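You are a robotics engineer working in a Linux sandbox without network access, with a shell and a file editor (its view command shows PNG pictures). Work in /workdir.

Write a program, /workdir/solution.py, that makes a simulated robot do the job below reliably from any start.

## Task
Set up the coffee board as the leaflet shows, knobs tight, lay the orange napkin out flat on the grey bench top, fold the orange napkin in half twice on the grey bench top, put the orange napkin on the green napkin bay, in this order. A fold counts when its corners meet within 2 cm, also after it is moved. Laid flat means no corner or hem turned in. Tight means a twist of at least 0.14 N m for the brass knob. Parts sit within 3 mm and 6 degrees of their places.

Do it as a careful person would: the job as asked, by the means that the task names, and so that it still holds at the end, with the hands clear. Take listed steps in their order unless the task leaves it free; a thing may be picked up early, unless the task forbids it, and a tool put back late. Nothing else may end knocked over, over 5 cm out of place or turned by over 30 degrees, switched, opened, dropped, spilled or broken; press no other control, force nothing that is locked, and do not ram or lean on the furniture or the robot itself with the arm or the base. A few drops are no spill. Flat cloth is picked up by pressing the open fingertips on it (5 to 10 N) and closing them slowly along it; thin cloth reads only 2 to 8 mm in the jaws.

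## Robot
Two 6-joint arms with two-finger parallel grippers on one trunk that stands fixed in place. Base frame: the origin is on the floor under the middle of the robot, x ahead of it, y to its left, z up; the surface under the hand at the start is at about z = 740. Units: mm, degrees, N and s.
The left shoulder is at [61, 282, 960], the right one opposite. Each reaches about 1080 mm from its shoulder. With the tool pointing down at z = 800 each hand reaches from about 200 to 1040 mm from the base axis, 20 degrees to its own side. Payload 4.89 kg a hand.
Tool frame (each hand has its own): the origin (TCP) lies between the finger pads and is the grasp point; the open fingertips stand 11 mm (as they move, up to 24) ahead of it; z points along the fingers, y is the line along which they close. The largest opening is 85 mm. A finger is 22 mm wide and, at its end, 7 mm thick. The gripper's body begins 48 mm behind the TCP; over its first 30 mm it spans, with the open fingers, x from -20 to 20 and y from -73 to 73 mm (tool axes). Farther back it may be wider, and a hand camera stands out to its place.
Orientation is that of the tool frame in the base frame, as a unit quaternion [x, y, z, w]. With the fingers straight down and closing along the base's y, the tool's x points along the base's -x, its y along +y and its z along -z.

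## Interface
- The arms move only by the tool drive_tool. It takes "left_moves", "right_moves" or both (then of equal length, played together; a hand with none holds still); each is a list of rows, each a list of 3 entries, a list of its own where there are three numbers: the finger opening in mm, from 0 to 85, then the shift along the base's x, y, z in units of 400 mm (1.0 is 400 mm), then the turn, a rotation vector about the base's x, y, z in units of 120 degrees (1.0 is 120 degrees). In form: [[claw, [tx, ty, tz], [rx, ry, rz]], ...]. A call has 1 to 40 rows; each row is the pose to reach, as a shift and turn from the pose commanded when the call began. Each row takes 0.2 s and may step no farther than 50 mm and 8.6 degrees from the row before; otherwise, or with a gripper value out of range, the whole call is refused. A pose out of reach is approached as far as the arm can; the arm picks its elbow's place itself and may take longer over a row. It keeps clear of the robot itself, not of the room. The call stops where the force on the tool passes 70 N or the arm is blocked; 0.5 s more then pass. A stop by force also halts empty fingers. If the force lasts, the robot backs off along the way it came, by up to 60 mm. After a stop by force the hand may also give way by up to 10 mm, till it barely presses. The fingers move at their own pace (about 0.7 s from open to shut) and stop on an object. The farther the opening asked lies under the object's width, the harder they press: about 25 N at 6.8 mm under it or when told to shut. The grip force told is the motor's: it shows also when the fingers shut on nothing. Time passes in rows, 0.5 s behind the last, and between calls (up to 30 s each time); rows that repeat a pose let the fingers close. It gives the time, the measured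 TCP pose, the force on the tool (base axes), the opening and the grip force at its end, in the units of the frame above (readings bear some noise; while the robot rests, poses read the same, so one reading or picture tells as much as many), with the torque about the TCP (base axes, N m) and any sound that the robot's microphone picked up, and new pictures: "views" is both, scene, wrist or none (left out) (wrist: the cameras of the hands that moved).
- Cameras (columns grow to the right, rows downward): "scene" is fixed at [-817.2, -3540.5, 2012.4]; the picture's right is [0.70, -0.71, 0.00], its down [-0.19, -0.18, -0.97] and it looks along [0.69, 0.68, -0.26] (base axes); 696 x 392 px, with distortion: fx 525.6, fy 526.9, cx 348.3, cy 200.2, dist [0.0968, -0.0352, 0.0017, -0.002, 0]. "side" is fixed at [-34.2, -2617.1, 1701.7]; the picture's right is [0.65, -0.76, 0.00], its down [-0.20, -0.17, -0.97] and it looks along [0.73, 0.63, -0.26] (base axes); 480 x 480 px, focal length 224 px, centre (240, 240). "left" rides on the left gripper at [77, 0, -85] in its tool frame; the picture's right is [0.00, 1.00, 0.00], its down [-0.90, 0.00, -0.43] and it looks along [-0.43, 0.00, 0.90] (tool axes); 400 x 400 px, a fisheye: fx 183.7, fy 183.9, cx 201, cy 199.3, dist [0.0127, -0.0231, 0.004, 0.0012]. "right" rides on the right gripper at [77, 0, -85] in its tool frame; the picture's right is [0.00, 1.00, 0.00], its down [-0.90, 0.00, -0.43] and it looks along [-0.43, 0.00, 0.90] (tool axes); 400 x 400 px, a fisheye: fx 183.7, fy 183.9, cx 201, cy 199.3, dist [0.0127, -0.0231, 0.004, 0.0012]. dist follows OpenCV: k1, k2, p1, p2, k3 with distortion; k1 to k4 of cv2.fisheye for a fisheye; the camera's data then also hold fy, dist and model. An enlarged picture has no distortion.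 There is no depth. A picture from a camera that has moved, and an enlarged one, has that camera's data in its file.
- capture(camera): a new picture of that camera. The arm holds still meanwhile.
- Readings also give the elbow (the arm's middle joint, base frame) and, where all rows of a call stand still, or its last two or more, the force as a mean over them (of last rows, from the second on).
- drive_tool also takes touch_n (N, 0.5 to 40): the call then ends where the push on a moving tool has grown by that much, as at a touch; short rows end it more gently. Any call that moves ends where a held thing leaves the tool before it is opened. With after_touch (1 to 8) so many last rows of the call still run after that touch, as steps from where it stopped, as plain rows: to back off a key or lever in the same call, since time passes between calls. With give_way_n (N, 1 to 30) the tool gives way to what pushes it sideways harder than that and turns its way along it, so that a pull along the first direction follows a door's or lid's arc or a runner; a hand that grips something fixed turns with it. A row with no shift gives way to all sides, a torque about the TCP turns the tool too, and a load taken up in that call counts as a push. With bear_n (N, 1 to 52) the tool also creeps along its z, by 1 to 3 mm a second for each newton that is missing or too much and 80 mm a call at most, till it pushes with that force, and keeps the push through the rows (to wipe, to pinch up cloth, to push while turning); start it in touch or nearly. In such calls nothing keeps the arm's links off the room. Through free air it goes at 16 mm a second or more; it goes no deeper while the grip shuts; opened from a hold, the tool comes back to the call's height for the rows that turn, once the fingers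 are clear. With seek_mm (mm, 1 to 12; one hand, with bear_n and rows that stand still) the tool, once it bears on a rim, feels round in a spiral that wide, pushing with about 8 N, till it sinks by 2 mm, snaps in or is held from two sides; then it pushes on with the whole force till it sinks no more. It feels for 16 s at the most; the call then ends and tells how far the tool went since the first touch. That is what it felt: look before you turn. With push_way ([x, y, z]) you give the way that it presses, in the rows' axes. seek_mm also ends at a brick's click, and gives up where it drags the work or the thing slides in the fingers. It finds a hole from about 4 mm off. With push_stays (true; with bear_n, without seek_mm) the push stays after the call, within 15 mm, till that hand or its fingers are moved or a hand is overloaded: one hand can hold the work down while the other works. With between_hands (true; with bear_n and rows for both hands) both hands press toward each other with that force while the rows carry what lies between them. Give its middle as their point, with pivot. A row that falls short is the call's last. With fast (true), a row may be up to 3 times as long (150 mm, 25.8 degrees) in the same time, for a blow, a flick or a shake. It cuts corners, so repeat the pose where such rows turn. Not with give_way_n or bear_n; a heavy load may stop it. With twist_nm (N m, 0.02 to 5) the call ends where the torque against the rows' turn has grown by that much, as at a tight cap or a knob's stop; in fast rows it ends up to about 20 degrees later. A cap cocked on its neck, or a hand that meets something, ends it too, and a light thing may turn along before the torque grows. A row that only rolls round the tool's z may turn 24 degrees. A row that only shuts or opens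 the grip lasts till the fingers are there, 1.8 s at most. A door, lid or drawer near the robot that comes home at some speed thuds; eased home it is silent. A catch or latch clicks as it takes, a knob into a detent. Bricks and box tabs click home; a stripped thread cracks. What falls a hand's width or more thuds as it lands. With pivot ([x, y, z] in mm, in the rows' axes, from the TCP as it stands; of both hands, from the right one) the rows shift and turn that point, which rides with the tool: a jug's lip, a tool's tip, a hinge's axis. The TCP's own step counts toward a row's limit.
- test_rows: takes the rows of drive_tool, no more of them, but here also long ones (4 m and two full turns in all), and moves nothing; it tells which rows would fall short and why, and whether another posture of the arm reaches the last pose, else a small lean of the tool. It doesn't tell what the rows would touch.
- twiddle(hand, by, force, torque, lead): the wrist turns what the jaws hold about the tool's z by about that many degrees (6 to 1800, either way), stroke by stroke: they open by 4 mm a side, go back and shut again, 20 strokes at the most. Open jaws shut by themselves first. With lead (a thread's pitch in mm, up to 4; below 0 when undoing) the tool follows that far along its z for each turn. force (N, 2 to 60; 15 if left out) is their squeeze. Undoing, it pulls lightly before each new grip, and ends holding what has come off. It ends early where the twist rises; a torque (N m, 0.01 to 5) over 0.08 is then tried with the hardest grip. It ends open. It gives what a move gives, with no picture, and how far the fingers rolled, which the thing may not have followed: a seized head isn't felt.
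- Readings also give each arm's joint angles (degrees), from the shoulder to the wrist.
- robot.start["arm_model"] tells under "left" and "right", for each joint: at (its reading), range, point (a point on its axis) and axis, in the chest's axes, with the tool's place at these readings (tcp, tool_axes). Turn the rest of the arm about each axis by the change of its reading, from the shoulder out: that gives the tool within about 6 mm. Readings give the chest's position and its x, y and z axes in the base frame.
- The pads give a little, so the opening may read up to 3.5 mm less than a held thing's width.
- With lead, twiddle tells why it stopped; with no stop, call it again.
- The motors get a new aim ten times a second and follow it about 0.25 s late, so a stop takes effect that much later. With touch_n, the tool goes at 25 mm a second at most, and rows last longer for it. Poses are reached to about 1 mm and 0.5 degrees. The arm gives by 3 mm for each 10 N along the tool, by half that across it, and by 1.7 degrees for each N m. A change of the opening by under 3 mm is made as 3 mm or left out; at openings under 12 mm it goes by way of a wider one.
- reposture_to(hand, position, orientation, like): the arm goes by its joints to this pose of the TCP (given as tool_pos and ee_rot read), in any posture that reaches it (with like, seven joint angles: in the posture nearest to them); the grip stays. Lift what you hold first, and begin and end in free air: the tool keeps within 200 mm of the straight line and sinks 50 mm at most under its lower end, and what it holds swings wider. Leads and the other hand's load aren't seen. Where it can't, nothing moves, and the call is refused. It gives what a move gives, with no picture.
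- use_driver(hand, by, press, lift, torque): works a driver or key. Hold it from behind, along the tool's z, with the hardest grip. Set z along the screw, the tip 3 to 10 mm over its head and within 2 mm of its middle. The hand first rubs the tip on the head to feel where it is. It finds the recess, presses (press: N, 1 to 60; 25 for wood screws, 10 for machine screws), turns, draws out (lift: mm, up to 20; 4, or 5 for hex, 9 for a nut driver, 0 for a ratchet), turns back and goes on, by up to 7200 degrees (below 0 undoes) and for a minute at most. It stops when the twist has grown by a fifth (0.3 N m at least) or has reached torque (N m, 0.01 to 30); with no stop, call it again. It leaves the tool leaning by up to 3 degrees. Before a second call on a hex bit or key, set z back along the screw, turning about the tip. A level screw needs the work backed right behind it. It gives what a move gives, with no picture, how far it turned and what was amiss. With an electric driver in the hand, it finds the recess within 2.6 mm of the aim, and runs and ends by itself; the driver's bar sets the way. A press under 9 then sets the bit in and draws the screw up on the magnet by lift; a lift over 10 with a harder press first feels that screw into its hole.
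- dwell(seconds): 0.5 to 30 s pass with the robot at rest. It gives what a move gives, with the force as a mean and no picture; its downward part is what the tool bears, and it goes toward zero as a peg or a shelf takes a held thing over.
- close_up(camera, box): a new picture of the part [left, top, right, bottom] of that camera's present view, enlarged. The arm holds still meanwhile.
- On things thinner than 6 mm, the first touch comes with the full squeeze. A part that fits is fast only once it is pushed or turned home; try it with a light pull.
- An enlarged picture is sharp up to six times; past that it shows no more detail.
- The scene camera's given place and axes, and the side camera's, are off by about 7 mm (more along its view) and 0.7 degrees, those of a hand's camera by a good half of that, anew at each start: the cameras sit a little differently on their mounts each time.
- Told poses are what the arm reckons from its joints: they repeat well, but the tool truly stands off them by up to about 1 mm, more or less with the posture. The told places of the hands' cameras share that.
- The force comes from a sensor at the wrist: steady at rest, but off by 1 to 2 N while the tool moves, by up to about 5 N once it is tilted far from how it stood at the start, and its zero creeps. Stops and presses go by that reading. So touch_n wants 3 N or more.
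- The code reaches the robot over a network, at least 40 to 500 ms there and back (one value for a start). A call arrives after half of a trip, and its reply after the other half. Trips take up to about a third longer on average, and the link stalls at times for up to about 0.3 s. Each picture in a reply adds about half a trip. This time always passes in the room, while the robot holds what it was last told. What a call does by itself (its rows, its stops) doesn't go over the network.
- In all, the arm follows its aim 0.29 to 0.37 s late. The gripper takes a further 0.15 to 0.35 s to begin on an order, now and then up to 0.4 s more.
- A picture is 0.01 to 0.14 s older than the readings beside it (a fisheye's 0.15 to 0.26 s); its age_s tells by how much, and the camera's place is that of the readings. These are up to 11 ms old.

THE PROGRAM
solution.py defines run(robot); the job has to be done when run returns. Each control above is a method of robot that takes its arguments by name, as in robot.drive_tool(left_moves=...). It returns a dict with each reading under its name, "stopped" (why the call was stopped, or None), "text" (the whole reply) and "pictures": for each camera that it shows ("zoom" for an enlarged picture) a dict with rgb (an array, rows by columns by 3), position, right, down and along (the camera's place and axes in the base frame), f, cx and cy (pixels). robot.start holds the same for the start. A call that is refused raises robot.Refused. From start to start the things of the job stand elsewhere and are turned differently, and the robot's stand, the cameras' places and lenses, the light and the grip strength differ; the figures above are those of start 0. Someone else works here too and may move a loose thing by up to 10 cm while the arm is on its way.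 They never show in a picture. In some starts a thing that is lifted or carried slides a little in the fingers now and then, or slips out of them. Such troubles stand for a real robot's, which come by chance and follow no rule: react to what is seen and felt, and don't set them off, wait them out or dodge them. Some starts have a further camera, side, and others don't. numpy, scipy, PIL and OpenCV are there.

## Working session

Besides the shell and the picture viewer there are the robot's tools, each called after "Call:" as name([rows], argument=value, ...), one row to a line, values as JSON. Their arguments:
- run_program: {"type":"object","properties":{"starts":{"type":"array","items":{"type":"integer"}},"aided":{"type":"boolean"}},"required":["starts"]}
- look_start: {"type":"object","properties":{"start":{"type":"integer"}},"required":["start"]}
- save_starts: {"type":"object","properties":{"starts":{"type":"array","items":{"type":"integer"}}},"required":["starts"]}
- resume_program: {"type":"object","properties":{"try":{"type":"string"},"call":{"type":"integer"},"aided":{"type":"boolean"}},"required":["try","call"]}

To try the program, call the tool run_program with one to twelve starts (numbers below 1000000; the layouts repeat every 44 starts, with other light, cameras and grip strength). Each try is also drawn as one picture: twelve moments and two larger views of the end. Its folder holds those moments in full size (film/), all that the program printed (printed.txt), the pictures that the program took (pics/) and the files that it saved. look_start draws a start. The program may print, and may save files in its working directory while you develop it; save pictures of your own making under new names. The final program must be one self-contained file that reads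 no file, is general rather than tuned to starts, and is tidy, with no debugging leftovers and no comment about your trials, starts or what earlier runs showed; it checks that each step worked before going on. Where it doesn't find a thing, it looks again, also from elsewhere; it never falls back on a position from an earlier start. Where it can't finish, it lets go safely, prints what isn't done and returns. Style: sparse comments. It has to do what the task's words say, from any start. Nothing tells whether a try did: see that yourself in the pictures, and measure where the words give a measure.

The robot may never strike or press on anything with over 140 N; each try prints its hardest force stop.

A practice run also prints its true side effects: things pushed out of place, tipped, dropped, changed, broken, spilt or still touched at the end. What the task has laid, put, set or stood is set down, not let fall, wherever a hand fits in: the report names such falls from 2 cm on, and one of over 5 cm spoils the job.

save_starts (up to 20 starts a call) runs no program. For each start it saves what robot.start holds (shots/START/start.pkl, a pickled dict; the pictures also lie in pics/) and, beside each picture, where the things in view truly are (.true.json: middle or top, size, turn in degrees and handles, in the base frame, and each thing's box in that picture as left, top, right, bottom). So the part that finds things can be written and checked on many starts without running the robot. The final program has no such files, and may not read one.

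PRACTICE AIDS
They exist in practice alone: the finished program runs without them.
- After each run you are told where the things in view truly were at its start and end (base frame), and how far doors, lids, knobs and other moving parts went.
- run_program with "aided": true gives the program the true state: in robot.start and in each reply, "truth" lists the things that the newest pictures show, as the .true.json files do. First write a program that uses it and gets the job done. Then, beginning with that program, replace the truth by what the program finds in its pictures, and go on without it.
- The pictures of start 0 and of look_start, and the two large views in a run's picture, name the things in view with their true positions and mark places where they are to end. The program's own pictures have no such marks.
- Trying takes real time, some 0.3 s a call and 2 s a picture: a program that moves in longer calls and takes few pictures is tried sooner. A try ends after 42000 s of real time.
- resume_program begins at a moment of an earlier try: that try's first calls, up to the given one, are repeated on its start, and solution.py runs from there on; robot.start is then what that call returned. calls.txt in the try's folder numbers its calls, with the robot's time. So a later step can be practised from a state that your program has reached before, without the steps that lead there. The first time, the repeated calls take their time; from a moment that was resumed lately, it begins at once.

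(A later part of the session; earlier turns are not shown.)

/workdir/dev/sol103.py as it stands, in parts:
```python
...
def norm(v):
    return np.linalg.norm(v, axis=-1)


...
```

Call:
run_program(starts=[199,200,201,202,203,204,205,206,207,208,209,210])

```text
start 199: the program ran to its end; ended at 1732 s after 690 calls; force stops 0; side effects: none; picture: runs/103_start199/film.png
truly, at the start (base frame, mm): coffee board middle [714.0, 397.0, 753.0], turned -88.0 degrees; stand bridge middle [776.0, 78.0, 745.0], turned 95.0 degrees; coffee dripper middle [516.0, 315.0, 771.0], turned -98.0 degrees; stand post middle [750.0, -65.0, 811.0], turned -69.0 degrees; stand post middle [770.0, -117.0, 811.0], turned -69.0 degrees; mesh filter middle [544.0, 422.0, 762.0], turned -96.0 degrees; enamel mug middle [536.0, 528.0, 770.0], turned -175.0 degrees; sugar pot middle [555.0, 756.0, 760.0], turned -44.0 degrees; milk pot middle [550.0, 164.0, 767.0], turned 42.0 degrees; small water glass middle [467.0, 207.0, 771.0], turned 161.0 degrees; sugar pot lid middle [693.0, 707.0, 752.0], turned -139.0 degrees; brass knob middle [702.0, -181.0, 748.0], turned 100.0 degrees; brass knob middle [507.0, 4.0, 748.0], turned 44.0 degrees; orange napkin middle [590.0, 12.0, 754.0], its own corners [[681.0, 116.0, 743.0], [679.0, 46.0, 741.0], [477.0, -45.0, 750.0], [578.0, 31.0, 783.0]], 31% lying open; grey bench top top [780.0, 200.0, 740.0], turned -90.0 degrees; green napkin bay top [711.0, 495.0, 748.0], turned -88.0 degrees
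truly, at the end (base frame, mm): coffee board middle [714.0, 397.0, 753.0], turned -88.0 degrees; stand bridge middle [766.0, 306.0, 863.0], turned 92.0 degrees; coffee dripper middle [766.0, 306.0, 887.0], turned -140.0 degrees; stand post middle [764.0, 363.0, 813.0], turned 0.0 degrees; stand post middle [768.0, 248.0, 813.0], turned -90.0 degrees; mesh filter middle [765.0, 305.0, 898.0], turned -129.0 degrees; enamel mug middle [755.0, 306.0, 778.0], turned -87.0 degrees; sugar pot middle [657.0, 363.0, 768.0], turned -85.0 degrees; milk pot middle [659.0, 298.0, 775.0], turned 121.0 degrees; small water glass middle [662.0, 237.0, 779.0], turned -136.0 degrees; sugar pot lid middle [657.0, 363.0, 793.0], turned 149.0 degrees; brass knob middle [764.0, 363.0, 876.0], turned 33.0 degrees; brass knob middle [768.0, 248.0, 876.0], turned -22.0 degrees; orange napkin middle [711.0, 484.0, 753.0], its own corners [[660.0, 558.0, 753.0], [658.0, 550.0, 752.0], [664.0, 557.0, 749.0], [662.0, 558.0, 750.0]], 24% lying open; grey bench top top [780.0, 200.0, 740.0], turned -90.0 degrees; green napkin bay top [711.0, 495.0, 748.0], turned -88.0 degrees

start 200: the program ran to its end; ended at 2193 s after 854 calls; force stops 0; side effects: none; picture: runs/103_start200/film.png
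truly, at the start (base frame, mm): coffee board middle [749.0, 267.0, 753.0], turned -90.0 degrees; stand bridge middle [810.0, -28.0, 745.0], turned -88.0 degrees; coffee dripper middle [590.0, 209.0, 771.0], turned -93.0 degrees; stand post middle [832.0, -187.0, 811.0], turned -90.0 degrees; stand post middle [831.0, -243.0, 811.0], turned -90.0 degrees; mesh filter middle [584.0, 341.0, 762.0], turned 161.0 degrees; enamel mug middle [587.0, 473.0, 770.0], turned -102.0 degrees; sugar pot middle [674.0, 584.0, 760.0], turned 85.0 degrees; milk pot middle [520.0, 126.0, 767.0], turned 22.0 degrees; small water glass middle [593.0, 71.0, 771.0], turned 14.0 degrees; sugar pot lid middle [527.0, 607.0, 752.0], turned 170.0 degrees; brass knob middle [848.0, -417.0, 748.0], turned -52.0 degrees; brass knob middle [671.0, -206.0, 748.0], turned -169.0 degrees; orange napkin middle [606.0, -141.0, 755.0], its own corners [[685.0, -40.0, 741.0], [691.0, -94.0, 741.0], [519.0, -211.0, 741.0], [487.0, -120.0, 741.0]], 34% lying open; grey bench top top [830.0, 100.0, 740.0], turned -90.0 degrees; green napkin bay top [749.0, 365.0, 748.0], turned -90.0 degrees
truly, at the end (base frame, mm): coffee board middle [749.0, 267.0, 753.0], turned -90.0 degrees; stand bridge middle [796.0, 174.0, 863.0], turned 90.0 degrees; coffee dripper middle [797.0, 175.0, 887.0], turned -124.0 degrees; stand post middle [796.0, 232.0, 813.0], turned -92.0 degrees; stand post middle [796.0, 116.0, 813.0], turned -92.0 degrees; mesh filter middle [796.0, 173.0, 898.0], turned -150.0 degrees; enamel mug middle [785.0, 175.0, 778.0], turned -90.0 degrees; sugar pot middle [690.0, 236.0, 768.0], turned 39.0 degrees; milk pot middle [690.0, 172.0, 775.0], turned 94.0 degrees; small water glass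 middle [690.0, 109.0, 779.0], turned 73.0 degrees; sugar pot lid middle [690.0, 235.0, 793.0], turned 95.0 degrees; brass knob middle [796.0, 232.0, 876.0], turned -91.0 degrees; brass knob middle [796.0, 116.0, 876.0], turned -83.0 degrees; orange napkin middle [748.0, 366.0, 751.0], its own corners [[691.0, 431.0, 751.0], [693.0, 432.0, 762.0], [688.0, 428.0, 761.0], [689.0, 435.0, 749.0]], 26% lying open; grey bench top top [830.0, 100.0, 740.0], turned -90.0 degrees; green napkin bay top [749.0, 365.0, 748.0], turned -90.0 degrees

start 201: the program ran to its end; ended at 2057 s after 863 calls; force stops 0; side effects: none; picture: runs/103_start201/film.png
truly, at the start (base frame, mm): coffee board middle [705.0, 390.0, 753.0], turned -90.0 degrees; stand bridge middle [731.0, -316.0, 745.0], turned -54.0 degrees; coffee dripper middle [495.0, 183.0, 771.0], turned -141.0 degrees; stand post middle [693.0, -42.0, 811.0], turned -116.0 degrees; stand post middle [669.0, -93.0, 811.0], turned -116.0 degrees; mesh filter middle [537.0, 492.0, 762.0], turned -106.0 degrees; enamel mug middle [643.0, 686.0, 770.0], turned 140.0 degrees; sugar pot middle [551.0, 736.0, 760.0], turned -76.0 degrees; milk pot middle [471.0, 51.0, 767.0], turned 143.0 degrees; small water glass middle [727.0, 105.0, 771.0], turned -21.0 degrees; sugar pot lid middle [507.0, 621.0, 752.0], turned -59.0 degrees; brass knob middle [980.0, -10.0, 748.0], turned -103.0 degrees; brass knob middle [598.0, -136.0, 748.0], turned -95.0 degrees; orange napkin middle [597.0, 5.0, 754.0], its own corners [[694.0, 94.0, 741.0], [690.0, 33.0, 746.0], [506.0, -65.0, 741.0], [510.0, 68.0, 741.0]], 38% lying open; grey bench top top [780.0, 200.0, 740.0], turned -90.0 degrees; green napkin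 bay top [705.0, 488.0, 748.0], turned -90.0 degrees
truly, at the end (base frame, mm): coffee board middle [705.0, 390.0, 753.0], turned -90.0 degrees; stand bridge middle [753.0, 298.0, 863.0], turned -90.0 degrees; coffee dripper middle [753.0, 297.0, 887.0], turned -142.0 degrees; stand post middle [753.0, 355.0, 813.0], turned 178.0 degrees; stand post middle [753.0, 241.0, 813.0], turned -92.0 degrees; mesh filter middle [752.0, 296.0, 898.0], turned -91.0 degrees; enamel mug middle [742.0, 297.0, 778.0], turned -90.0 degrees; sugar pot middle [647.0, 358.0, 768.0], turned -121.0 degrees; milk pot middle [646.0, 293.0, 775.0], turned 96.0 degrees; small water glass middle [647.0, 231.0, 779.0], turned 9.0 degrees; sugar pot lid middle [647.0, 358.0, 793.0], turned -134.0 degrees; brass knob middle [753.0, 355.0, 876.0], turned -97.0 degrees; brass knob middle [753.0, 241.0, 876.0], turned -80.0 degrees; orange napkin middle [704.0, 487.0, 752.0], its own corners [[645.0, 545.0, 760.0], [642.0, 550.0, 749.0], [655.0, 553.0, 753.0], [658.0, 541.0, 760.0]], 26% lying open; grey bench top top [780.0, 200.0, 740.0], turned -90.0 degrees; green napkin bay top [705.0, 488.0, 748.0], turned -90.0 degrees

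start 202: the program ran to its end; ended at 1271 s after 510 calls; force stops 0; side effects: none; picture: runs/103_start202/film.png
truly, at the start (base frame, mm): coffee board middle [717.0, 334.0, 753.0], turned -92.0 degrees; stand bridge middle [765.0, 10.0, 745.0], turned -109.0 degrees; coffee dripper middle [542.0, 231.0, 771.0], turned 178.0 degrees; stand post middle [725.0, -136.0, 811.0], turned -91.0 degrees; stand post middle [724.0, -192.0, 811.0], turned -91.0 degrees; mesh filter middle [513.0, 358.0, 762.0], turned 104.0 degrees; enamel mug middle [487.0, 481.0, 770.0], turned -77.0 degrees; sugar pot middle [643.0, 612.0, 760.0], turned 114.0 degrees; milk pot middle [461.0, 62.0, 767.0], turned 94.0 degrees; small water glass middle [563.0, 100.0, 771.0], turned 107.0 degrees; sugar pot lid middle [465.0, 640.0, 752.0], turned 93.0 degrees; brass knob middle [567.0, -188.0, 748.0], turned -153.0 degrees; brass knob middle [943.0, -181.0, 748.0], turned 61.0 degrees; orange napkin middle [556.0, -26.0, 755.0], its own corners [[641.0, 71.0, 742.0], [638.0, -5.0, 741.0], [458.0, -118.0, 775.0], [521.0, -45.0, 754.0]], 30% lying open; grey bench top top [780.0, 150.0, 740.0], turned -90.0 degrees; green napkin bay top [721.0, 431.0, 748.0], turned -92.0 degrees
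truly, at the end (base frame, mm): coffee board middle [717.0, 334.0, 753.0], turned -92.0 degrees; stand bridge middle [761.0, 240.0, 863.0], turned -92.0 degrees; coffee dripper middle [761.0, 239.0, 887.0], turned -155.0 degrees; stand post middle [763.0, 297.0, 813.0], turned 176.0 degrees; stand post middle [758.0, 182.0, 813.0], turned -95.0 degrees; mesh filter middle [761.0, 239.0, 898.0], turned 163.0 degrees; enamel mug middle [749.0, 240.0, 778.0], turned -92.0 degrees; sugar pot middle [657.0, 304.0, 768.0], turned 21.0 degrees; milk pot middle [654.0, 240.0, 775.0], turned 167.0 degrees; small water glass middle [652.0, 179.0, 779.0], turned -136.0 degrees; sugar pot lid middle [657.0, 304.0, 793.0], turned 15.0 degrees; brass knob middle [758.0, 182.0, 876.0], turned -140.0 degrees; brass knob middle [763.0, 297.0, 876.0], turned -113.0 degrees; orange napkin middle [720.0, 433.0, 751.0], its own corners [[657.0, 495.0, 752.0], [657.0, 500.0, 750.0], [660.0, 498.0, 749.0], [659.0, 498.0, 749.0]], 26% lying open; grey bench top top [780.0, 150.0, 740.0], turned -90.0 degrees; green napkin bay top [721.0, 432.0, 748.0], turned -92.0 degrees

start 203: the program ran to its end; ended at 1530 s after 675 calls; force stops 0; side effects: none; picture: runs/103_start203/film.png
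truly, at the start (base frame, mm): coffee board middle [700.0, 322.0, 753.0], turned -92.0 degrees; stand bridge middle [735.0, 36.0, 745.0], turned -91.0 degrees; coffee dripper middle [530.0, 275.0, 771.0], turned 85.0 degrees; stand post middle [794.0, -129.0, 811.0], turned -107.0 degrees; stand post middle [778.0, -182.0, 811.0], turned -107.0 degrees; mesh filter middle [538.0, 372.0, 762.0], turned -94.0 degrees; enamel mug middle [522.0, 479.0, 770.0], turned -172.0 degrees; sugar pot middle [583.0, 611.0, 760.0], turned -131.0 degrees; milk pot middle [487.0, 122.0, 767.0], turned -98.0 degrees; small water glass middle [555.0, 145.0, 771.0], turned -90.0 degrees; sugar pot lid middle [437.0, 485.0, 752.0], turned 47.0 degrees; brass knob middle [717.0, -78.0, 748.0], turned 11.0 degrees; brass knob middle [614.0, -142.0, 748.0], turned 95.0 degrees; orange napkin middle [572.0, -43.0, 754.0], its own corners [[661.0, 52.0, 741.0], [661.0, -3.0, 746.0], [495.0, -97.0, 741.0], [487.0, -12.0, 741.0]], 35% lying open; grey bench top top [780.0, 150.0, 740.0], turned -90.0 degrees; green napkin bay top [704.0, 420.0, 748.0], turned -92.0 degrees
truly, at the end (base frame, mm): coffee board middle [700.0, 322.0, 753.0], turned -92.0 degrees; stand bridge middle [745.0, 228.0, 863.0], turned -92.0 degrees; coffee dripper middle [746.0, 227.0, 887.0], turned 8.0 degrees; stand post middle [747.0, 286.0, 813.0], turned 178.0 degrees; stand post middle [743.0, 170.0, 813.0], turned -94.0 degrees; mesh filter middle [745.0, 227.0, 898.0], turned -171.0 degrees; enamel mug middle [734.0, 227.0, 778.0], turned -86.0 degrees; sugar pot middle [641.0, 292.0, 768.0], turned -163.0 degrees; milk pot middle [638.0, 228.0, 775.0], turned -70.0 degrees; small water glass middle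 [638.0, 166.0, 779.0], turned -31.0 degrees; sugar pot lid middle [641.0, 292.0, 793.0], turned -30.0 degrees; brass knob middle [747.0, 286.0, 876.0], turned -6.0 degrees; brass knob middle [743.0, 170.0, 876.0], turned 163.0 degrees; orange napkin middle [704.0, 421.0, 751.0], its own corners [[642.0, 486.0, 749.0], [642.0, 486.0, 752.0], [641.0, 485.0, 753.0], [645.0, 483.0, 755.0]], 25% lying open; grey bench top top [780.0, 150.0, 740.0], turned -90.0 degrees; green napkin bay top [704.0, 420.0, 748.0], turned -92.0 degrees

start 204: the program ran to its end; ended at 1458 s after 511 calls; force stops 0; side effects: none; picture: runs/103_start204/film.png
truly, at the start (base frame, mm): coffee board middle [717.0, 329.0, 753.0], turned -89.0 degrees; stand bridge middle [742.0, 47.0, 745.0], turned -90.0 degrees; coffee dripper middle [500.0, 269.0, 771.0], turned -85.0 degrees; stand post middle [701.0, -101.0, 811.0], turned -85.0 degrees; stand post middle [706.0, -157.0, 811.0], turned -85.0 degrees; mesh filter middle [508.0, 368.0, 762.0], turned -87.0 degrees; enamel mug middle [507.0, 490.0, 770.0], turned -89.0 degrees; sugar pot middle [598.0, 584.0, 760.0], turned 23.0 degrees; milk pot middle [552.0, 145.0, 767.0], turned -64.0 degrees; small water glass middle [463.0, 63.0, 771.0], turned -132.0 degrees; sugar pot lid middle [509.0, 654.0, 752.0], turned 160.0 degrees; brass knob middle [873.0, -166.0, 748.0], turned -151.0 degrees; brass knob middle [756.0, -276.0, 748.0], turned -86.0 degrees; orange napkin middle [570.0, -62.0, 758.0], its own corners [[668.0, 21.0, 741.0], [655.0, -30.0, 742.0], [460.0, -106.0, 741.0], [473.0, -28.0, 741.0]], 28% lying open; grey bench top top [780.0, 150.0, 740.0], turned -90.0 degrees; green napkin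 bay top [716.0, 427.0, 748.0], turned -89.0 degrees
truly, at the end (base frame, mm): coffee board middle [717.0, 329.0, 753.0], turned -89.0 degrees; stand bridge middle [767.0, 237.0, 863.0], turned 91.0 degrees; coffee dripper middle [767.0, 237.0, 887.0], turned -144.0 degrees; stand post middle [766.0, 294.0, 813.0], turned -1.0 degrees; stand post middle [767.0, 180.0, 813.0], turned -92.0 degrees; mesh filter middle [766.0, 237.0, 898.0], turned -41.0 degrees; enamel mug middle [756.0, 237.0, 778.0], turned -89.0 degrees; sugar pot middle [659.0, 297.0, 768.0], turned 25.0 degrees; milk pot middle [661.0, 232.0, 775.0], turned -19.0 degrees; small water glass middle [661.0, 170.0, 779.0], turned -42.0 degrees; sugar pot lid middle [659.0, 297.0, 793.0], turned 86.0 degrees; brass knob middle [766.0, 294.0, 876.0], turned 168.0 degrees; brass knob middle [767.0, 180.0, 876.0], turned -149.0 degrees; orange napkin middle [722.0, 426.0, 753.0], its own corners [[664.0, 492.0, 752.0], [666.0, 495.0, 749.0], [670.0, 499.0, 749.0], [673.0, 494.0, 749.0]], 26% lying open; grey bench top top [780.0, 150.0, 740.0], turned -90.0 degrees; green napkin bay top [716.0, 427.0, 748.0], turned -89.0 degrees

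start 205: the program ran to its end; ended at 1480 s after 594 calls; force stops 0; side effects: none; picture: runs/103_start205/film.png
truly, at the start (base frame, mm): coffee board middle [702.0, 349.0, 753.0], turned -89.0 degrees; stand bridge middle [741.0, -9.0, 745.0], turned -87.0 degrees; coffee dripper middle [535.0, 274.0, 771.0], turned -93.0 degrees; stand post middle [865.0, -134.0, 811.0], turned -120.0 degrees; stand post middle [837.0, -183.0, 811.0], turned -120.0 degrees; mesh filter middle [539.0, 372.0, 762.0], turned -83.0 degrees; enamel mug middle [465.0, 476.0, 770.0], turned -17.0 degrees; sugar pot middle [655.0, 628.0, 760.0], turned -67.0 degrees; milk pot middle [510.0, 138.0, 767.0], turned -172.0 degrees; small water glass middle [589.0, 104.0, 771.0], turned 97.0 degrees; sugar pot lid middle [576.0, 647.0, 752.0], turned 43.0 degrees; brass knob middle [669.0, -205.0, 748.0], turned 49.0 degrees; brass knob middle [952.0, 13.0, 748.0], turned 174.0 degrees; orange napkin middle [576.0, -95.0, 757.0], its own corners [[661.0, 1.0, 741.0], [658.0, -54.0, 741.0], [486.0, -174.0, 741.0], [561.0, -94.0, 763.0]], 30% lying open; grey bench top top [780.0, 150.0, 740.0], turned -90.0 degrees; green napkin bay top [701.0, 447.0, 748.0], turned -89.0 degrees
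truly, at the end (base frame, mm): coffee board middle [701.0, 350.0, 753.0], turned -89.0 degrees; stand bridge middle [750.0, 258.0, 863.0], turned -90.0 degrees; coffee dripper middle [750.0, 258.0, 887.0], turned -167.0 degrees; stand post middle [749.0, 316.0, 813.0], turned -91.0 degrees; stand post middle [750.0, 200.0, 813.0], turned -92.0 degrees; mesh filter middle [750.0, 258.0, 898.0], turned -108.0 degrees; enamel mug middle [739.0, 259.0, 778.0], turned -90.0 degrees; sugar pot middle [642.0, 318.0, 768.0], turned -96.0 degrees; milk pot middle [643.0, 253.0, 775.0], turned -112.0 degrees; small water glass middle [644.0, 191.0, 779.0], turned 165.0 degrees; sugar pot lid middle [642.0, 318.0, 793.0], turned -31.0 degrees; brass knob middle [749.0, 316.0, 876.0], turned 10.0 degrees; brass knob middle [750.0, 200.0, 876.0], turned 81.0 degrees; orange napkin middle [705.0, 444.0, 753.0], its own corners [[650.0, 514.0, 759.0], [646.0, 513.0, 759.0], [644.0, 513.0, 759.0], [645.0, 509.0, 760.0]], 26% lying open; grey bench top top [780.0, 150.0, 740.0], turned -90.0 degrees; green napkin bay top [700.0, 448.0, 748.0], turned -89.0 degrees

start 206: the program ran to its end; ended at 1474 s after 582 calls; force stops 0; side effects: none; picture: runs/103_start206/film.png
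truly, at the start (base frame, mm): coffee board middle [692.0, 470.0, 753.0], turned -87.0 degrees; stand bridge middle [747.0, 130.0, 745.0], turned 111.0 degrees; coffee dripper middle [475.0, 383.0, 771.0], turned -90.0 degrees; stand post middle [875.0, -25.0, 811.0], turned -108.0 degrees; stand post middle [858.0, -78.0, 811.0], turned -108.0 degrees; mesh filter middle [503.0, 486.0, 762.0], turned -86.0 degrees; enamel mug middle [507.0, 576.0, 770.0], turned -89.0 degrees; sugar pot middle [556.0, 749.0, 760.0], turned -111.0 degrees; milk pot middle [581.0, 216.0, 767.0], turned 28.0 degrees; small water glass middle [474.0, 105.0, 771.0], turned -116.0 degrees; sugar pot lid middle [643.0, 743.0, 752.0], turned -33.0 degrees; brass knob middle [778.0, -36.0, 748.0], turned 96.0 degrees; brass knob middle [717.0, -68.0, 748.0], turned -49.0 degrees; orange napkin middle [590.0, 62.0, 754.0], its own corners [[681.0, 166.0, 743.0], [679.0, 96.0, 741.0], [477.0, 5.0, 750.0], [578.0, 81.0, 783.0]], 31% lying open; grey bench top top [780.0, 250.0, 740.0], turned -90.0 degrees; green napkin bay top [687.0, 567.0, 748.0], turned -87.0 degrees
truly, at the end (base frame, mm): coffee board middle [692.0, 469.0, 753.0], turned -87.0 degrees; stand bridge middle [745.0, 379.0, 863.0], turned 93.0 degrees; coffee dripper middle [745.0, 379.0, 887.0], turned -132.0 degrees; stand post middle [742.0, 437.0, 813.0], turned -89.0 degrees; stand post middle [748.0, 322.0, 813.0], turned -89.0 degrees; mesh filter middle [745.0, 380.0, 898.0], turned -7.0 degrees; enamel mug middle [734.0, 379.0, 778.0], turned -86.0 degrees; sugar pot middle [635.0, 435.0, 768.0], turned -152.0 degrees; milk pot middle [639.0, 371.0, 775.0], turned 47.0 degrees; small water glass middle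 [643.0, 308.0, 779.0], turned -38.0 degrees; sugar pot lid middle [635.0, 435.0, 793.0], turned -104.0 degrees; brass knob middle [748.0, 322.0, 876.0], turned 168.0 degrees; brass knob middle [742.0, 437.0, 876.0], turned -22.0 degrees; orange napkin middle [688.0, 563.0, 751.0], its own corners [[629.0, 629.0, 754.0], [630.0, 633.0, 758.0], [632.0, 631.0, 759.0], [632.0, 627.0, 760.0]], 26% lying open; grey bench top top [780.0, 250.0, 740.0], turned -90.0 degrees; green napkin bay top [687.0, 567.0, 748.0], turned -87.0 degrees

start 207: the program ran to its end; ended at 1276 s after 504 calls; force stops 0; side effects: none; picture: runs/103_start207/film.png
truly, at the start (base frame, mm): coffee board middle [695.0, 392.0, 753.0], turned -92.0 degrees; stand bridge middle [764.0, 85.0, 745.0], turned -80.0 degrees; coffee dripper middle [500.0, 316.0, 771.0], turned -9.0 degrees; stand post middle [881.0, 72.0, 811.0], turned -75.0 degrees; stand post middle [896.0, 18.0, 811.0], turned -75.0 degrees; mesh filter middle [520.0, 425.0, 762.0], turned -90.0 degrees; enamel mug middle [486.0, 519.0, 770.0], turned -96.0 degrees; sugar pot middle [451.0, 639.0, 760.0], turned 113.0 degrees; milk pot middle [467.0, 220.0, 767.0], turned -78.0 degrees; small water glass middle [541.0, 123.0, 771.0], turned -169.0 degrees; sugar pot lid middle [575.0, 737.0, 752.0], turned -42.0 degrees; brass knob middle [757.0, -144.0, 748.0], turned -88.0 degrees; brass knob middle [969.0, 18.0, 748.0], turned 94.0 degrees; orange napkin middle [611.0, -23.0, 753.0], its own corners [[698.0, 76.0, 741.0], [699.0, 11.0, 741.0], [503.0, -94.0, 741.0], [579.0, -13.0, 762.0]], 31% lying open; grey bench top top [780.0, 200.0, 740.0], turned -90.0 degrees; green napkin bay top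 [698.0, 490.0, 748.0], turned -92.0 degrees
truly, at the end (base frame, mm): coffee board middle [695.0, 392.0, 753.0], turned -92.0 degrees; stand bridge middle [740.0, 298.0, 863.0], turned 88.0 degrees; coffee dripper middle [740.0, 298.0, 887.0], turned -49.0 degrees; stand post middle [742.0, 355.0, 813.0], turned -4.0 degrees; stand post middle [738.0, 240.0, 813.0], turned -94.0 degrees; mesh filter middle [740.0, 298.0, 898.0], turned -92.0 degrees; enamel mug middle [730.0, 298.0, 778.0], turned -93.0 degrees; sugar pot middle [636.0, 363.0, 768.0], turned 65.0 degrees; milk pot middle [633.0, 297.0, 775.0], turned -34.0 degrees; small water glass middle [631.0, 236.0, 779.0], turned -126.0 degrees; sugar pot lid middle [636.0, 363.0, 793.0], turned -119.0 degrees; brass knob middle [742.0, 355.0, 876.0], turned -98.0 degrees; brass knob middle [738.0, 240.0, 876.0], turned 180.0 degrees; orange napkin middle [703.0, 484.0, 752.0], its own corners [[645.0, 555.0, 751.0], [647.0, 550.0, 752.0], [638.0, 549.0, 749.0], [645.0, 552.0, 749.0]], 26% lying open; grey bench top top [780.0, 200.0, 740.0], turned -90.0 degrees; green napkin bay top [699.0, 490.0, 748.0], turned -92.0 degrees

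start 208: the program ran to its end; ended at 3512 s after 1501 calls; force stops 0; side effects: none; picture: runs/103_start208/film.png
truly, at the start (base frame, mm): coffee board middle [717.0, 242.0, 753.0], turned -91.0 degrees; stand bridge middle [771.0, -56.0, 745.0], turned -120.0 degrees; coffee dripper middle [543.0, 180.0, 771.0], turned -87.0 degrees; stand post middle [712.0, -216.0, 811.0], turned -61.0 degrees; stand post middle [740.0, -265.0, 811.0], turned -61.0 degrees; mesh filter middle [519.0, 284.0, 762.0], turned -95.0 degrees; enamel mug middle [537.0, 395.0, 770.0], turned -96.0 degrees; sugar pot middle [601.0, 518.0, 760.0], turned 65.0 degrees; milk pot middle [569.0, 74.0, 767.0], turned 124.0 degrees; small water glass middle [457.0, 193.0, 771.0], turned 8.0 degrees; sugar pot lid middle [515.0, 517.0, 752.0], turned -105.0 degrees; brass knob middle [655.0, -375.0, 748.0], turned 48.0 degrees; brass knob middle [907.0, -191.0, 748.0], turned -153.0 degrees; orange napkin middle [545.0, -96.0, 754.0], its own corners [[610.0, 13.0, 741.0], [625.0, -52.0, 741.0], [458.0, -182.0, 774.0], [515.0, -114.0, 751.0]], 30% lying open; grey bench top top [780.0, 50.0, 740.0], turned -90.0 degrees; green napkin bay top [718.0, 340.0, 748.0], turned -91.0 degrees
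truly, at the end (base frame, mm): coffee board middle [718.0, 241.0, 753.0], turned -90.0 degrees; stand bridge middle [765.0, 148.0, 863.0], turned -91.0 degrees; coffee dripper middle [765.0, 148.0, 887.0], turned -43.0 degrees; stand post middle [765.0, 205.0, 813.0], turned -2.0 degrees; stand post middle [764.0, 91.0, 813.0], turned -93.0 degrees; mesh filter middle [765.0, 147.0, 898.0], turned -65.0 degrees; enamel mug middle [755.0, 148.0, 778.0], turned -88.0 degrees; sugar pot middle [660.0, 210.0, 768.0], turned 34.0 degrees; milk pot middle [659.0, 145.0, 775.0], turned -118.0 degrees; small water glass middle [659.0, 83.0, 779.0], turned 66.0 degrees; sugar pot lid middle [660.0, 210.0, 793.0], turned 179.0 degrees; brass knob middle [765.0, 91.0, 876.0], turned 39.0 degrees; brass knob middle [765.0, 205.0, 876.0], turned -164.0 degrees; orange napkin middle [717.0, 338.0, 752.0], its own corners [[664.0, 403.0, 749.0], [662.0, 402.0, 757.0], [663.0, 407.0, 757.0], [659.0, 403.0, 755.0]], 25% lying open; grey bench top top [780.0, 50.0, 740.0], turned -90.0 degrees; green napkin bay top [718.0, 339.0, 748.0], turned -90.0 degrees

start 209: the program ran to its end; ended at 1456 s after 555 calls; force stops 0; side effects: none; picture: runs/103_start209/film.png
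truly, at the start (base frame, mm): coffee board middle [717.0, 220.0, 753.0], turned -92.0 degrees; stand bridge middle [760.0, -75.0, 745.0], turned -104.0 degrees; coffee dripper middle [544.0, 167.0, 771.0], turned -166.0 degrees; stand post middle [882.0, -116.0, 811.0], turned -68.0 degrees; stand post middle [903.0, -168.0, 811.0], turned -68.0 degrees; mesh filter middle [487.0, 283.0, 762.0], turned -79.0 degrees; enamel mug middle [516.0, 402.0, 770.0], turned -154.0 degrees; sugar pot middle [616.0, 470.0, 760.0], turned -46.0 degrees; milk pot middle [456.0, 127.0, 767.0], turned -27.0 degrees; small water glass middle [509.0, 24.0, 771.0], turned 23.0 degrees; sugar pot lid middle [509.0, 597.0, 752.0], turned 20.0 degrees; brass knob middle [870.0, -314.0, 748.0], turned -109.0 degrees; brass knob middle [663.0, -319.0, 748.0], turned 105.0 degrees; orange napkin middle [619.0, -87.0, 757.0], its own corners [[711.0, -1.0, 744.0], [705.0, -42.0, 741.0], [513.0, -157.0, 743.0], [602.0, -47.0, 780.0]], 27% lying open; grey bench top top [780.0, 50.0, 740.0], turned -90.0 degrees; green napkin bay top [720.0, 318.0, 748.0], turned -92.0 degrees
truly, at the end (base frame, mm): coffee board middle [717.0, 219.0, 753.0], turned -92.0 degrees; stand bridge middle [762.0, 125.0, 863.0], turned -92.0 degrees; coffee dripper middle [762.0, 125.0, 887.0], turned -167.0 degrees; stand post middle [764.0, 182.0, 813.0], turned -3.0 degrees; stand post middle [760.0, 68.0, 813.0], turned -94.0 degrees; mesh filter middle [761.0, 125.0, 898.0], turned -65.0 degrees; enamel mug middle [751.0, 125.0, 778.0], turned -92.0 degrees; sugar pot middle [657.0, 190.0, 768.0], turned -33.0 degrees; milk pot middle [656.0, 125.0, 775.0], turned 30.0 degrees; small water glass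 middle [653.0, 63.0, 779.0], turned 97.0 degrees; sugar pot lid middle [658.0, 190.0, 793.0], turned -57.0 degrees; brass knob middle [760.0, 68.0, 876.0], turned -103.0 degrees; brass knob middle [764.0, 182.0, 876.0], turned 92.0 degrees; orange napkin middle [722.0, 312.0, 751.0], its own corners [[662.0, 378.0, 753.0], [661.0, 380.0, 750.0], [662.0, 377.0, 751.0], [661.0, 380.0, 752.0]], 26% lying open; grey bench top top [780.0, 50.0, 740.0], turned -90.0 degrees; green napkin bay top [720.0, 317.0, 748.0], turned -92.0 degrees

start 210: the program ran to its end; ended at 1471 s after 528 calls; force stops 0; side effects: none; picture: runs/103_start210/film.png
truly, at the start (base frame, mm): coffee board middle [690.0, 350.0, 753.0], turned -92.0 degrees; stand bridge middle [756.0, 14.0, 745.0], turned -64.0 degrees; coffee dripper middle [512.0, 205.0, 771.0], turned -98.0 degrees; stand post middle [903.0, -43.0, 811.0], turned -116.0 degrees; stand post middle [878.0, -94.0, 811.0], turned -116.0 degrees; mesh filter middle [501.0, 375.0, 762.0], turned -28.0 degrees; enamel mug middle [710.0, 672.0, 770.0], turned 129.0 degrees; sugar pot middle [487.0, 485.0, 760.0], turned 163.0 degrees; milk pot middle [619.0, 108.0, 767.0], turned -13.0 degrees; small water glass middle [499.0, 104.0, 771.0], turned -134.0 degrees; sugar pot lid middle [542.0, 728.0, 752.0], turned 93.0 degrees; brass knob middle [875.0, -194.0, 748.0], turned 154.0 degrees; brass knob middle [755.0, -241.0, 748.0], turned 88.0 degrees; orange napkin middle [602.0, -32.0, 752.0], its own corners [[685.0, 72.0, 741.0], [678.0, -5.0, 741.0], [496.0, -99.0, 748.0], [587.0, -19.0, 765.0]], 29% lying open; grey bench top top [780.0, 150.0, 740.0], turned -90.0 degrees; green napkin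 bay top [694.0, 448.0, 748.0], turned -92.0 degrees
truly, at the end (base frame, mm): coffee board middle [690.0, 350.0, 753.0], turned -92.0 degrees; stand bridge middle [734.0, 255.0, 863.0], turned 88.0 degrees; coffee dripper middle [734.0, 255.0, 887.0], turned -145.0 degrees; stand post middle [736.0, 313.0, 813.0], turned -94.0 degrees; stand post middle [732.0, 198.0, 813.0], turned -95.0 degrees; mesh filter middle [734.0, 256.0, 898.0], turned 89.0 degrees; enamel mug middle [723.0, 256.0, 778.0], turned -92.0 degrees; sugar pot middle [630.0, 321.0, 768.0], turned 116.0 degrees; milk pot middle [628.0, 256.0, 775.0], turned 106.0 degrees; small water glass middle [625.0, 194.0, 779.0], turned -62.0 degrees; sugar pot lid middle [630.0, 321.0, 793.0], turned 16.0 degrees; brass knob middle [736.0, 313.0, 876.0], turned 125.0 degrees; brass knob middle [732.0, 198.0, 876.0], turned 121.0 degrees; orange napkin middle [700.0, 442.0, 751.0], its own corners [[637.0, 505.0, 749.0], [643.0, 506.0, 757.0], [640.0, 511.0, 755.0], [637.0, 509.0, 750.0]], 25% lying open; grey bench top top [780.0, 150.0, 740.0], turned -90.0 degrees; green napkin bay top [694.0, 448.0, 748.0], turned -92.0 degrees
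```

```bash
cd /workdir; for n in $(seq 199 210); do echo "$n: $(cat runs/103_start$n/printed.txt)"; done; python3 - <<'E'
import numpy as np
C={199:[[660,558,753],[658,550,752],[664,557,749],[662,558,750]],200:[[691,431,751],[693,432,762],[688,428,761],[689,435,749]],201:[[645,545,760],[642,550,749],[655,553,753],[658,541,760]],202:[[657,495,752],[657,500,750],[660,498,749],[659,498,749]],203:[[642,486,749],[642,486,752],[641,485,753],[645,483,755]],204:[[664,492,752],[666,495,749],[670,499,749],[673,494,749]],205:[[650,514,759],[646,513,759],[644,513,759],[645,509,760]],206:[[629,629,754],[630,633,758],[632,631,759],[632,627,760]],207:[[645,555,751],[647,550,752],[638,549,749],[645,552,749]],208:[[664,403,749],[662,402,757],[663,407,757],[659,403,755]],209:[[662,378,753],[661,380,750],[662,377,751],[661,380,752]],210:[[637,505,749],[643,506,757],[640,511,755],[637,509,750]]}
for n,c in C.items():
    c=np.array(c,float); d=c[:,None]-c; print(n,np.linalg.norm(d,axis=-1).max().round(1),np.linalg.norm(d[...,:2],axis=-1).max().round(1))
E
cat dev/stages.py | head -40
python3 dev/stages.py /tmp/s1.png 103_start199 103_start200 103_start201 103_start202 &
python3 dev/stages.py /tmp/s2.png 103_start203 103_start204 103_start205 103_start206 &
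python3 dev/stages.py /tmp/s3.png 103_start207 103_start208 103_start209 103_start210 & wait
```

```text
199: 
200: 
201: 
202: 
203: 
204: 
205: 
206: 
207: 
208: 
209: 
210: 
199 9.7 9.2
200 13.9 7.1
201 21.4 18.4
202 5.4 5.0
203 7.3 4.5
204 9.7 9.2
205 7.1 7.1
206 7.0 6.3
207 9.5 9.2
208 9.0 5.7
209 3.7 3.2
210 10.0 6.7
import sys
exec(open('/workdir/dev/pv.py').read())
def stages(run):
    out=[]
    for f in sorted(glob.glob(f'/workdir/runs/{run}/pics/*_zoom.png'),key=lambda f:int(os.path.basename(f).split('_')[0]))[-70:]:
        k=int(os.path.basename(f).split('_')[0]); v=pv(run,k)
        if v.eye[2]<1060: continue
        c=v.lift(np.array(v.rgb.shape[1::-1])/2,742); g=Grid.around(c,260,2.); P=g.points(742); im=v.sample(v.project(P))
        red=np.log((im[...,0]+5)/(im[...,1]+5)); ok=v.inside(v.project(P),2); m=largest((red>np.percentile(red[ok],15)+0.24)&ok)
        if m.any(): out.append((k,m.sum()*4/272**2,P[m].mean(0),v))
    i=len(out)-11-2*(run[-3:]=='173'); ims=[]
    for j,r in zip((i-4,i,i+4,len(out)-1),(175,175,110,125)):
        k,s,c,_=out[j]; g=Grid.around(c,r,r/130)
        two=[o[3].sample(o[3].project(g.points(742)))[:260,:260][::-1,::-1,::-1] for o in out[j:j+2]]
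        dark=ndimage.binary_dilation(two[0].max(-1)<0.55*two[-1].max(-1),iterations=2)
        im=np.where(dark[...,None],two[-1],two[0]).astype(np.uint8).copy()
        cv2.putText(im,f'{run[-3:]} #{k}',(2,14),0,.5,(255,0,0),1); ims.append(im)
    return np.vstack(ims)
cv2.imwrite(sys.argv[1],np.hstack([stages(r) for r in sys.argv[2:]]))
```

View /tmp/s1.png

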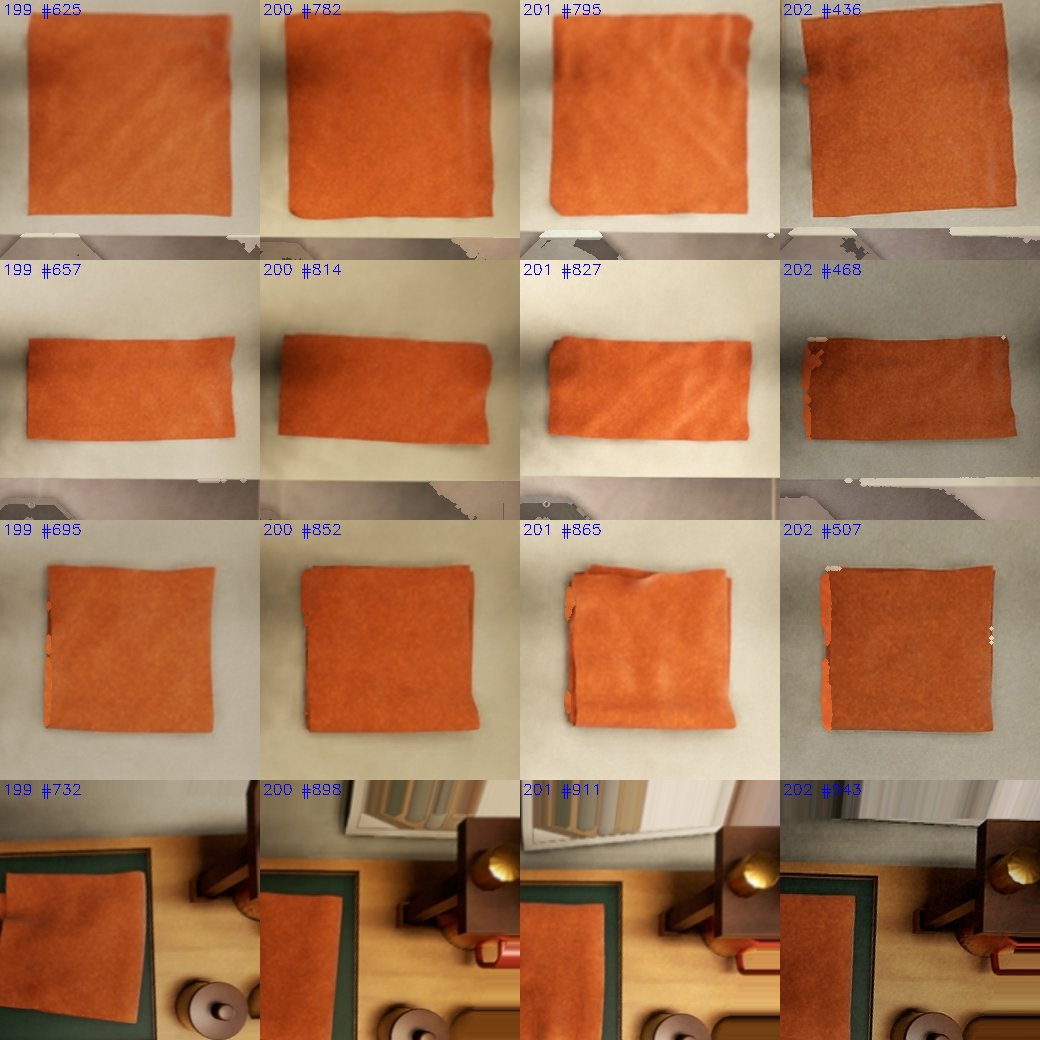

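View /tmp/s2.png

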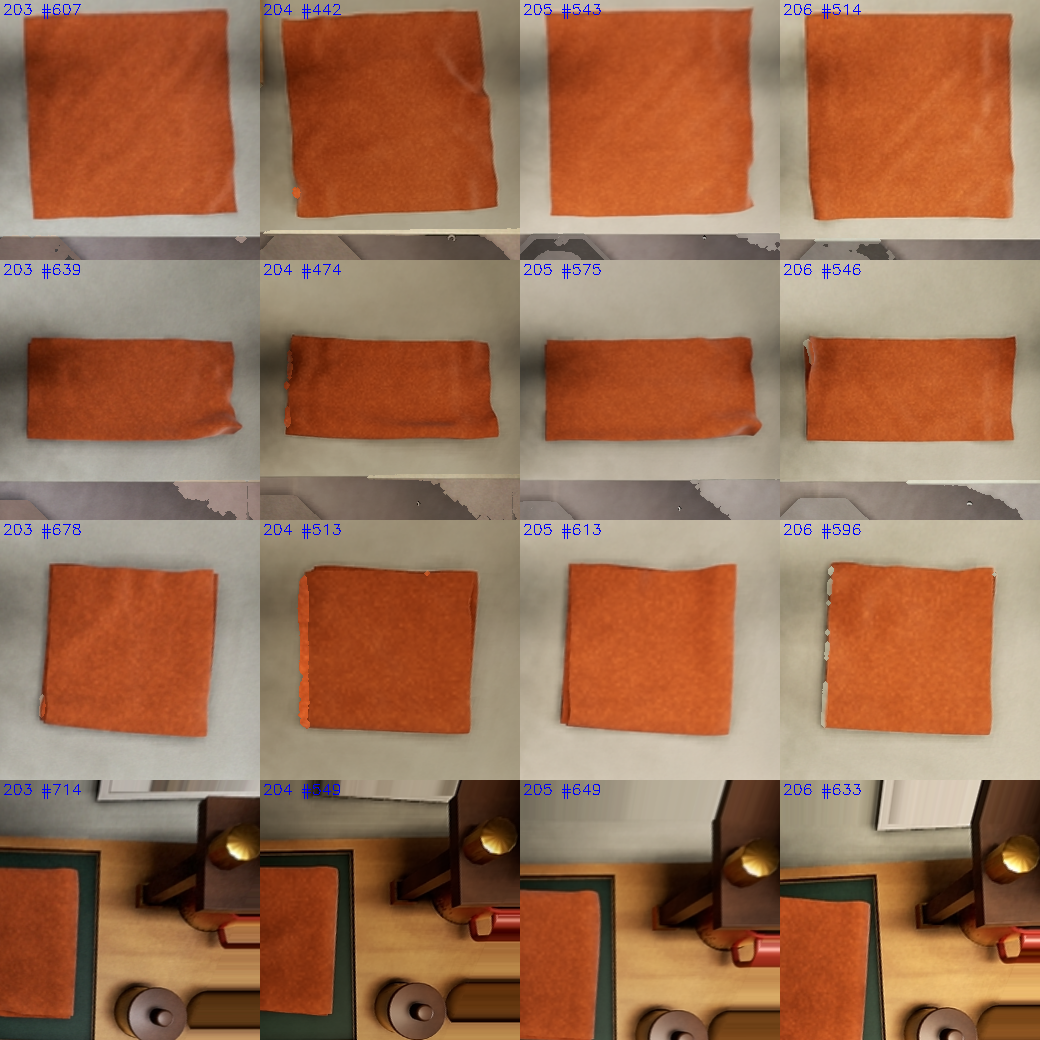

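View /tmp/s3.png

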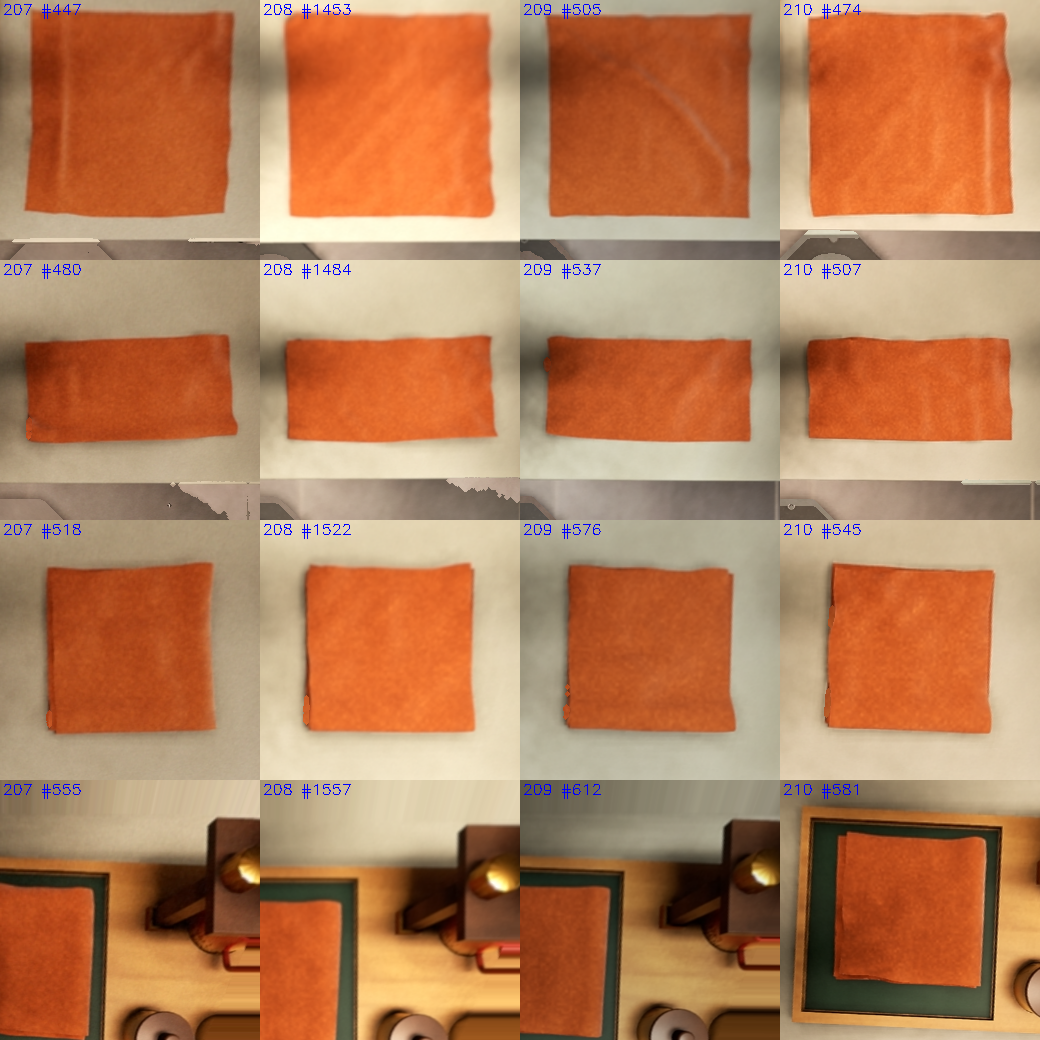

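```bash
cd /workdir; cmp solution.py runs/103_start210/solution.py && echo same; grep -nE "open\(|#dev|log\(|truth|pickle" solution.py | head; for n in $(seq 199 210); do python3 - $n <<'E'
import sys,glob,json,os,re
n=sys.argv[1]; L=[l.split() for l in open(f'/workdir/runs/103_start{n}/calls.txt') if l[0].isdigit()]
caps=[round(float(l[1])) for l in L if l[3]=='capture' and 100<float(l[1])<1250]
print(n,'twiddles',[round(float(l[1])) for l in L if l[3]=='twiddle'],'captures',caps[:26])
E
done
```

```text
same
303:        colour = np.log((self.sample(self.project(points)) / self.hand.white + 0.04) / 1.04)
1927:    lines = 1.7 * ndimage.gaussian_laplace(np.log(view.rgb[..., 0] + 10), 1.3)
199 twiddles [523, 584, 621, 716, 777, 811] captures [102, 110, 120, 131, 140, 148, 160, 172, 1050, 1066]
200 twiddles [419, 481, 527, 620, 682, 720] captures [251, 313, 922, 937]
201 twiddles [654, 717, 753, 852, 915, 942] captures [101, 109, 118, 126, 133, 141, 431, 505, 536, 1184, 1199]
202 twiddles [366, 430, 488, 582, 645, 681] captures [256, 887, 900, 1167]
203 twiddles [374, 436, 473, 567, 629, 671] captures [1054, 1068]
204 twiddles [427, 491, 526, 663, 726, 772] captures [315, 555, 1021, 1038]
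205 twiddles [465, 526, 560, 732, 793, 828] captures [278, 279, 322, 362, 592, 628, 1021]
206 twiddles [350, 412, 448, 546, 608, 632] captures [871]
207 twiddles [372, 432, 467, 600, 661, 696] captures [101, 496, 917, 1195]
208 twiddles [417, 480, 513, 609, 670, 706] captures [103, 318, 835, 912, 924]
209 twiddles [531, 594, 628, 726, 788, 823] captures [370, 427, 1044]
210 twiddles [414, 477, 512, 647, 710, 735] captures [106, 308, 539, 969]
```

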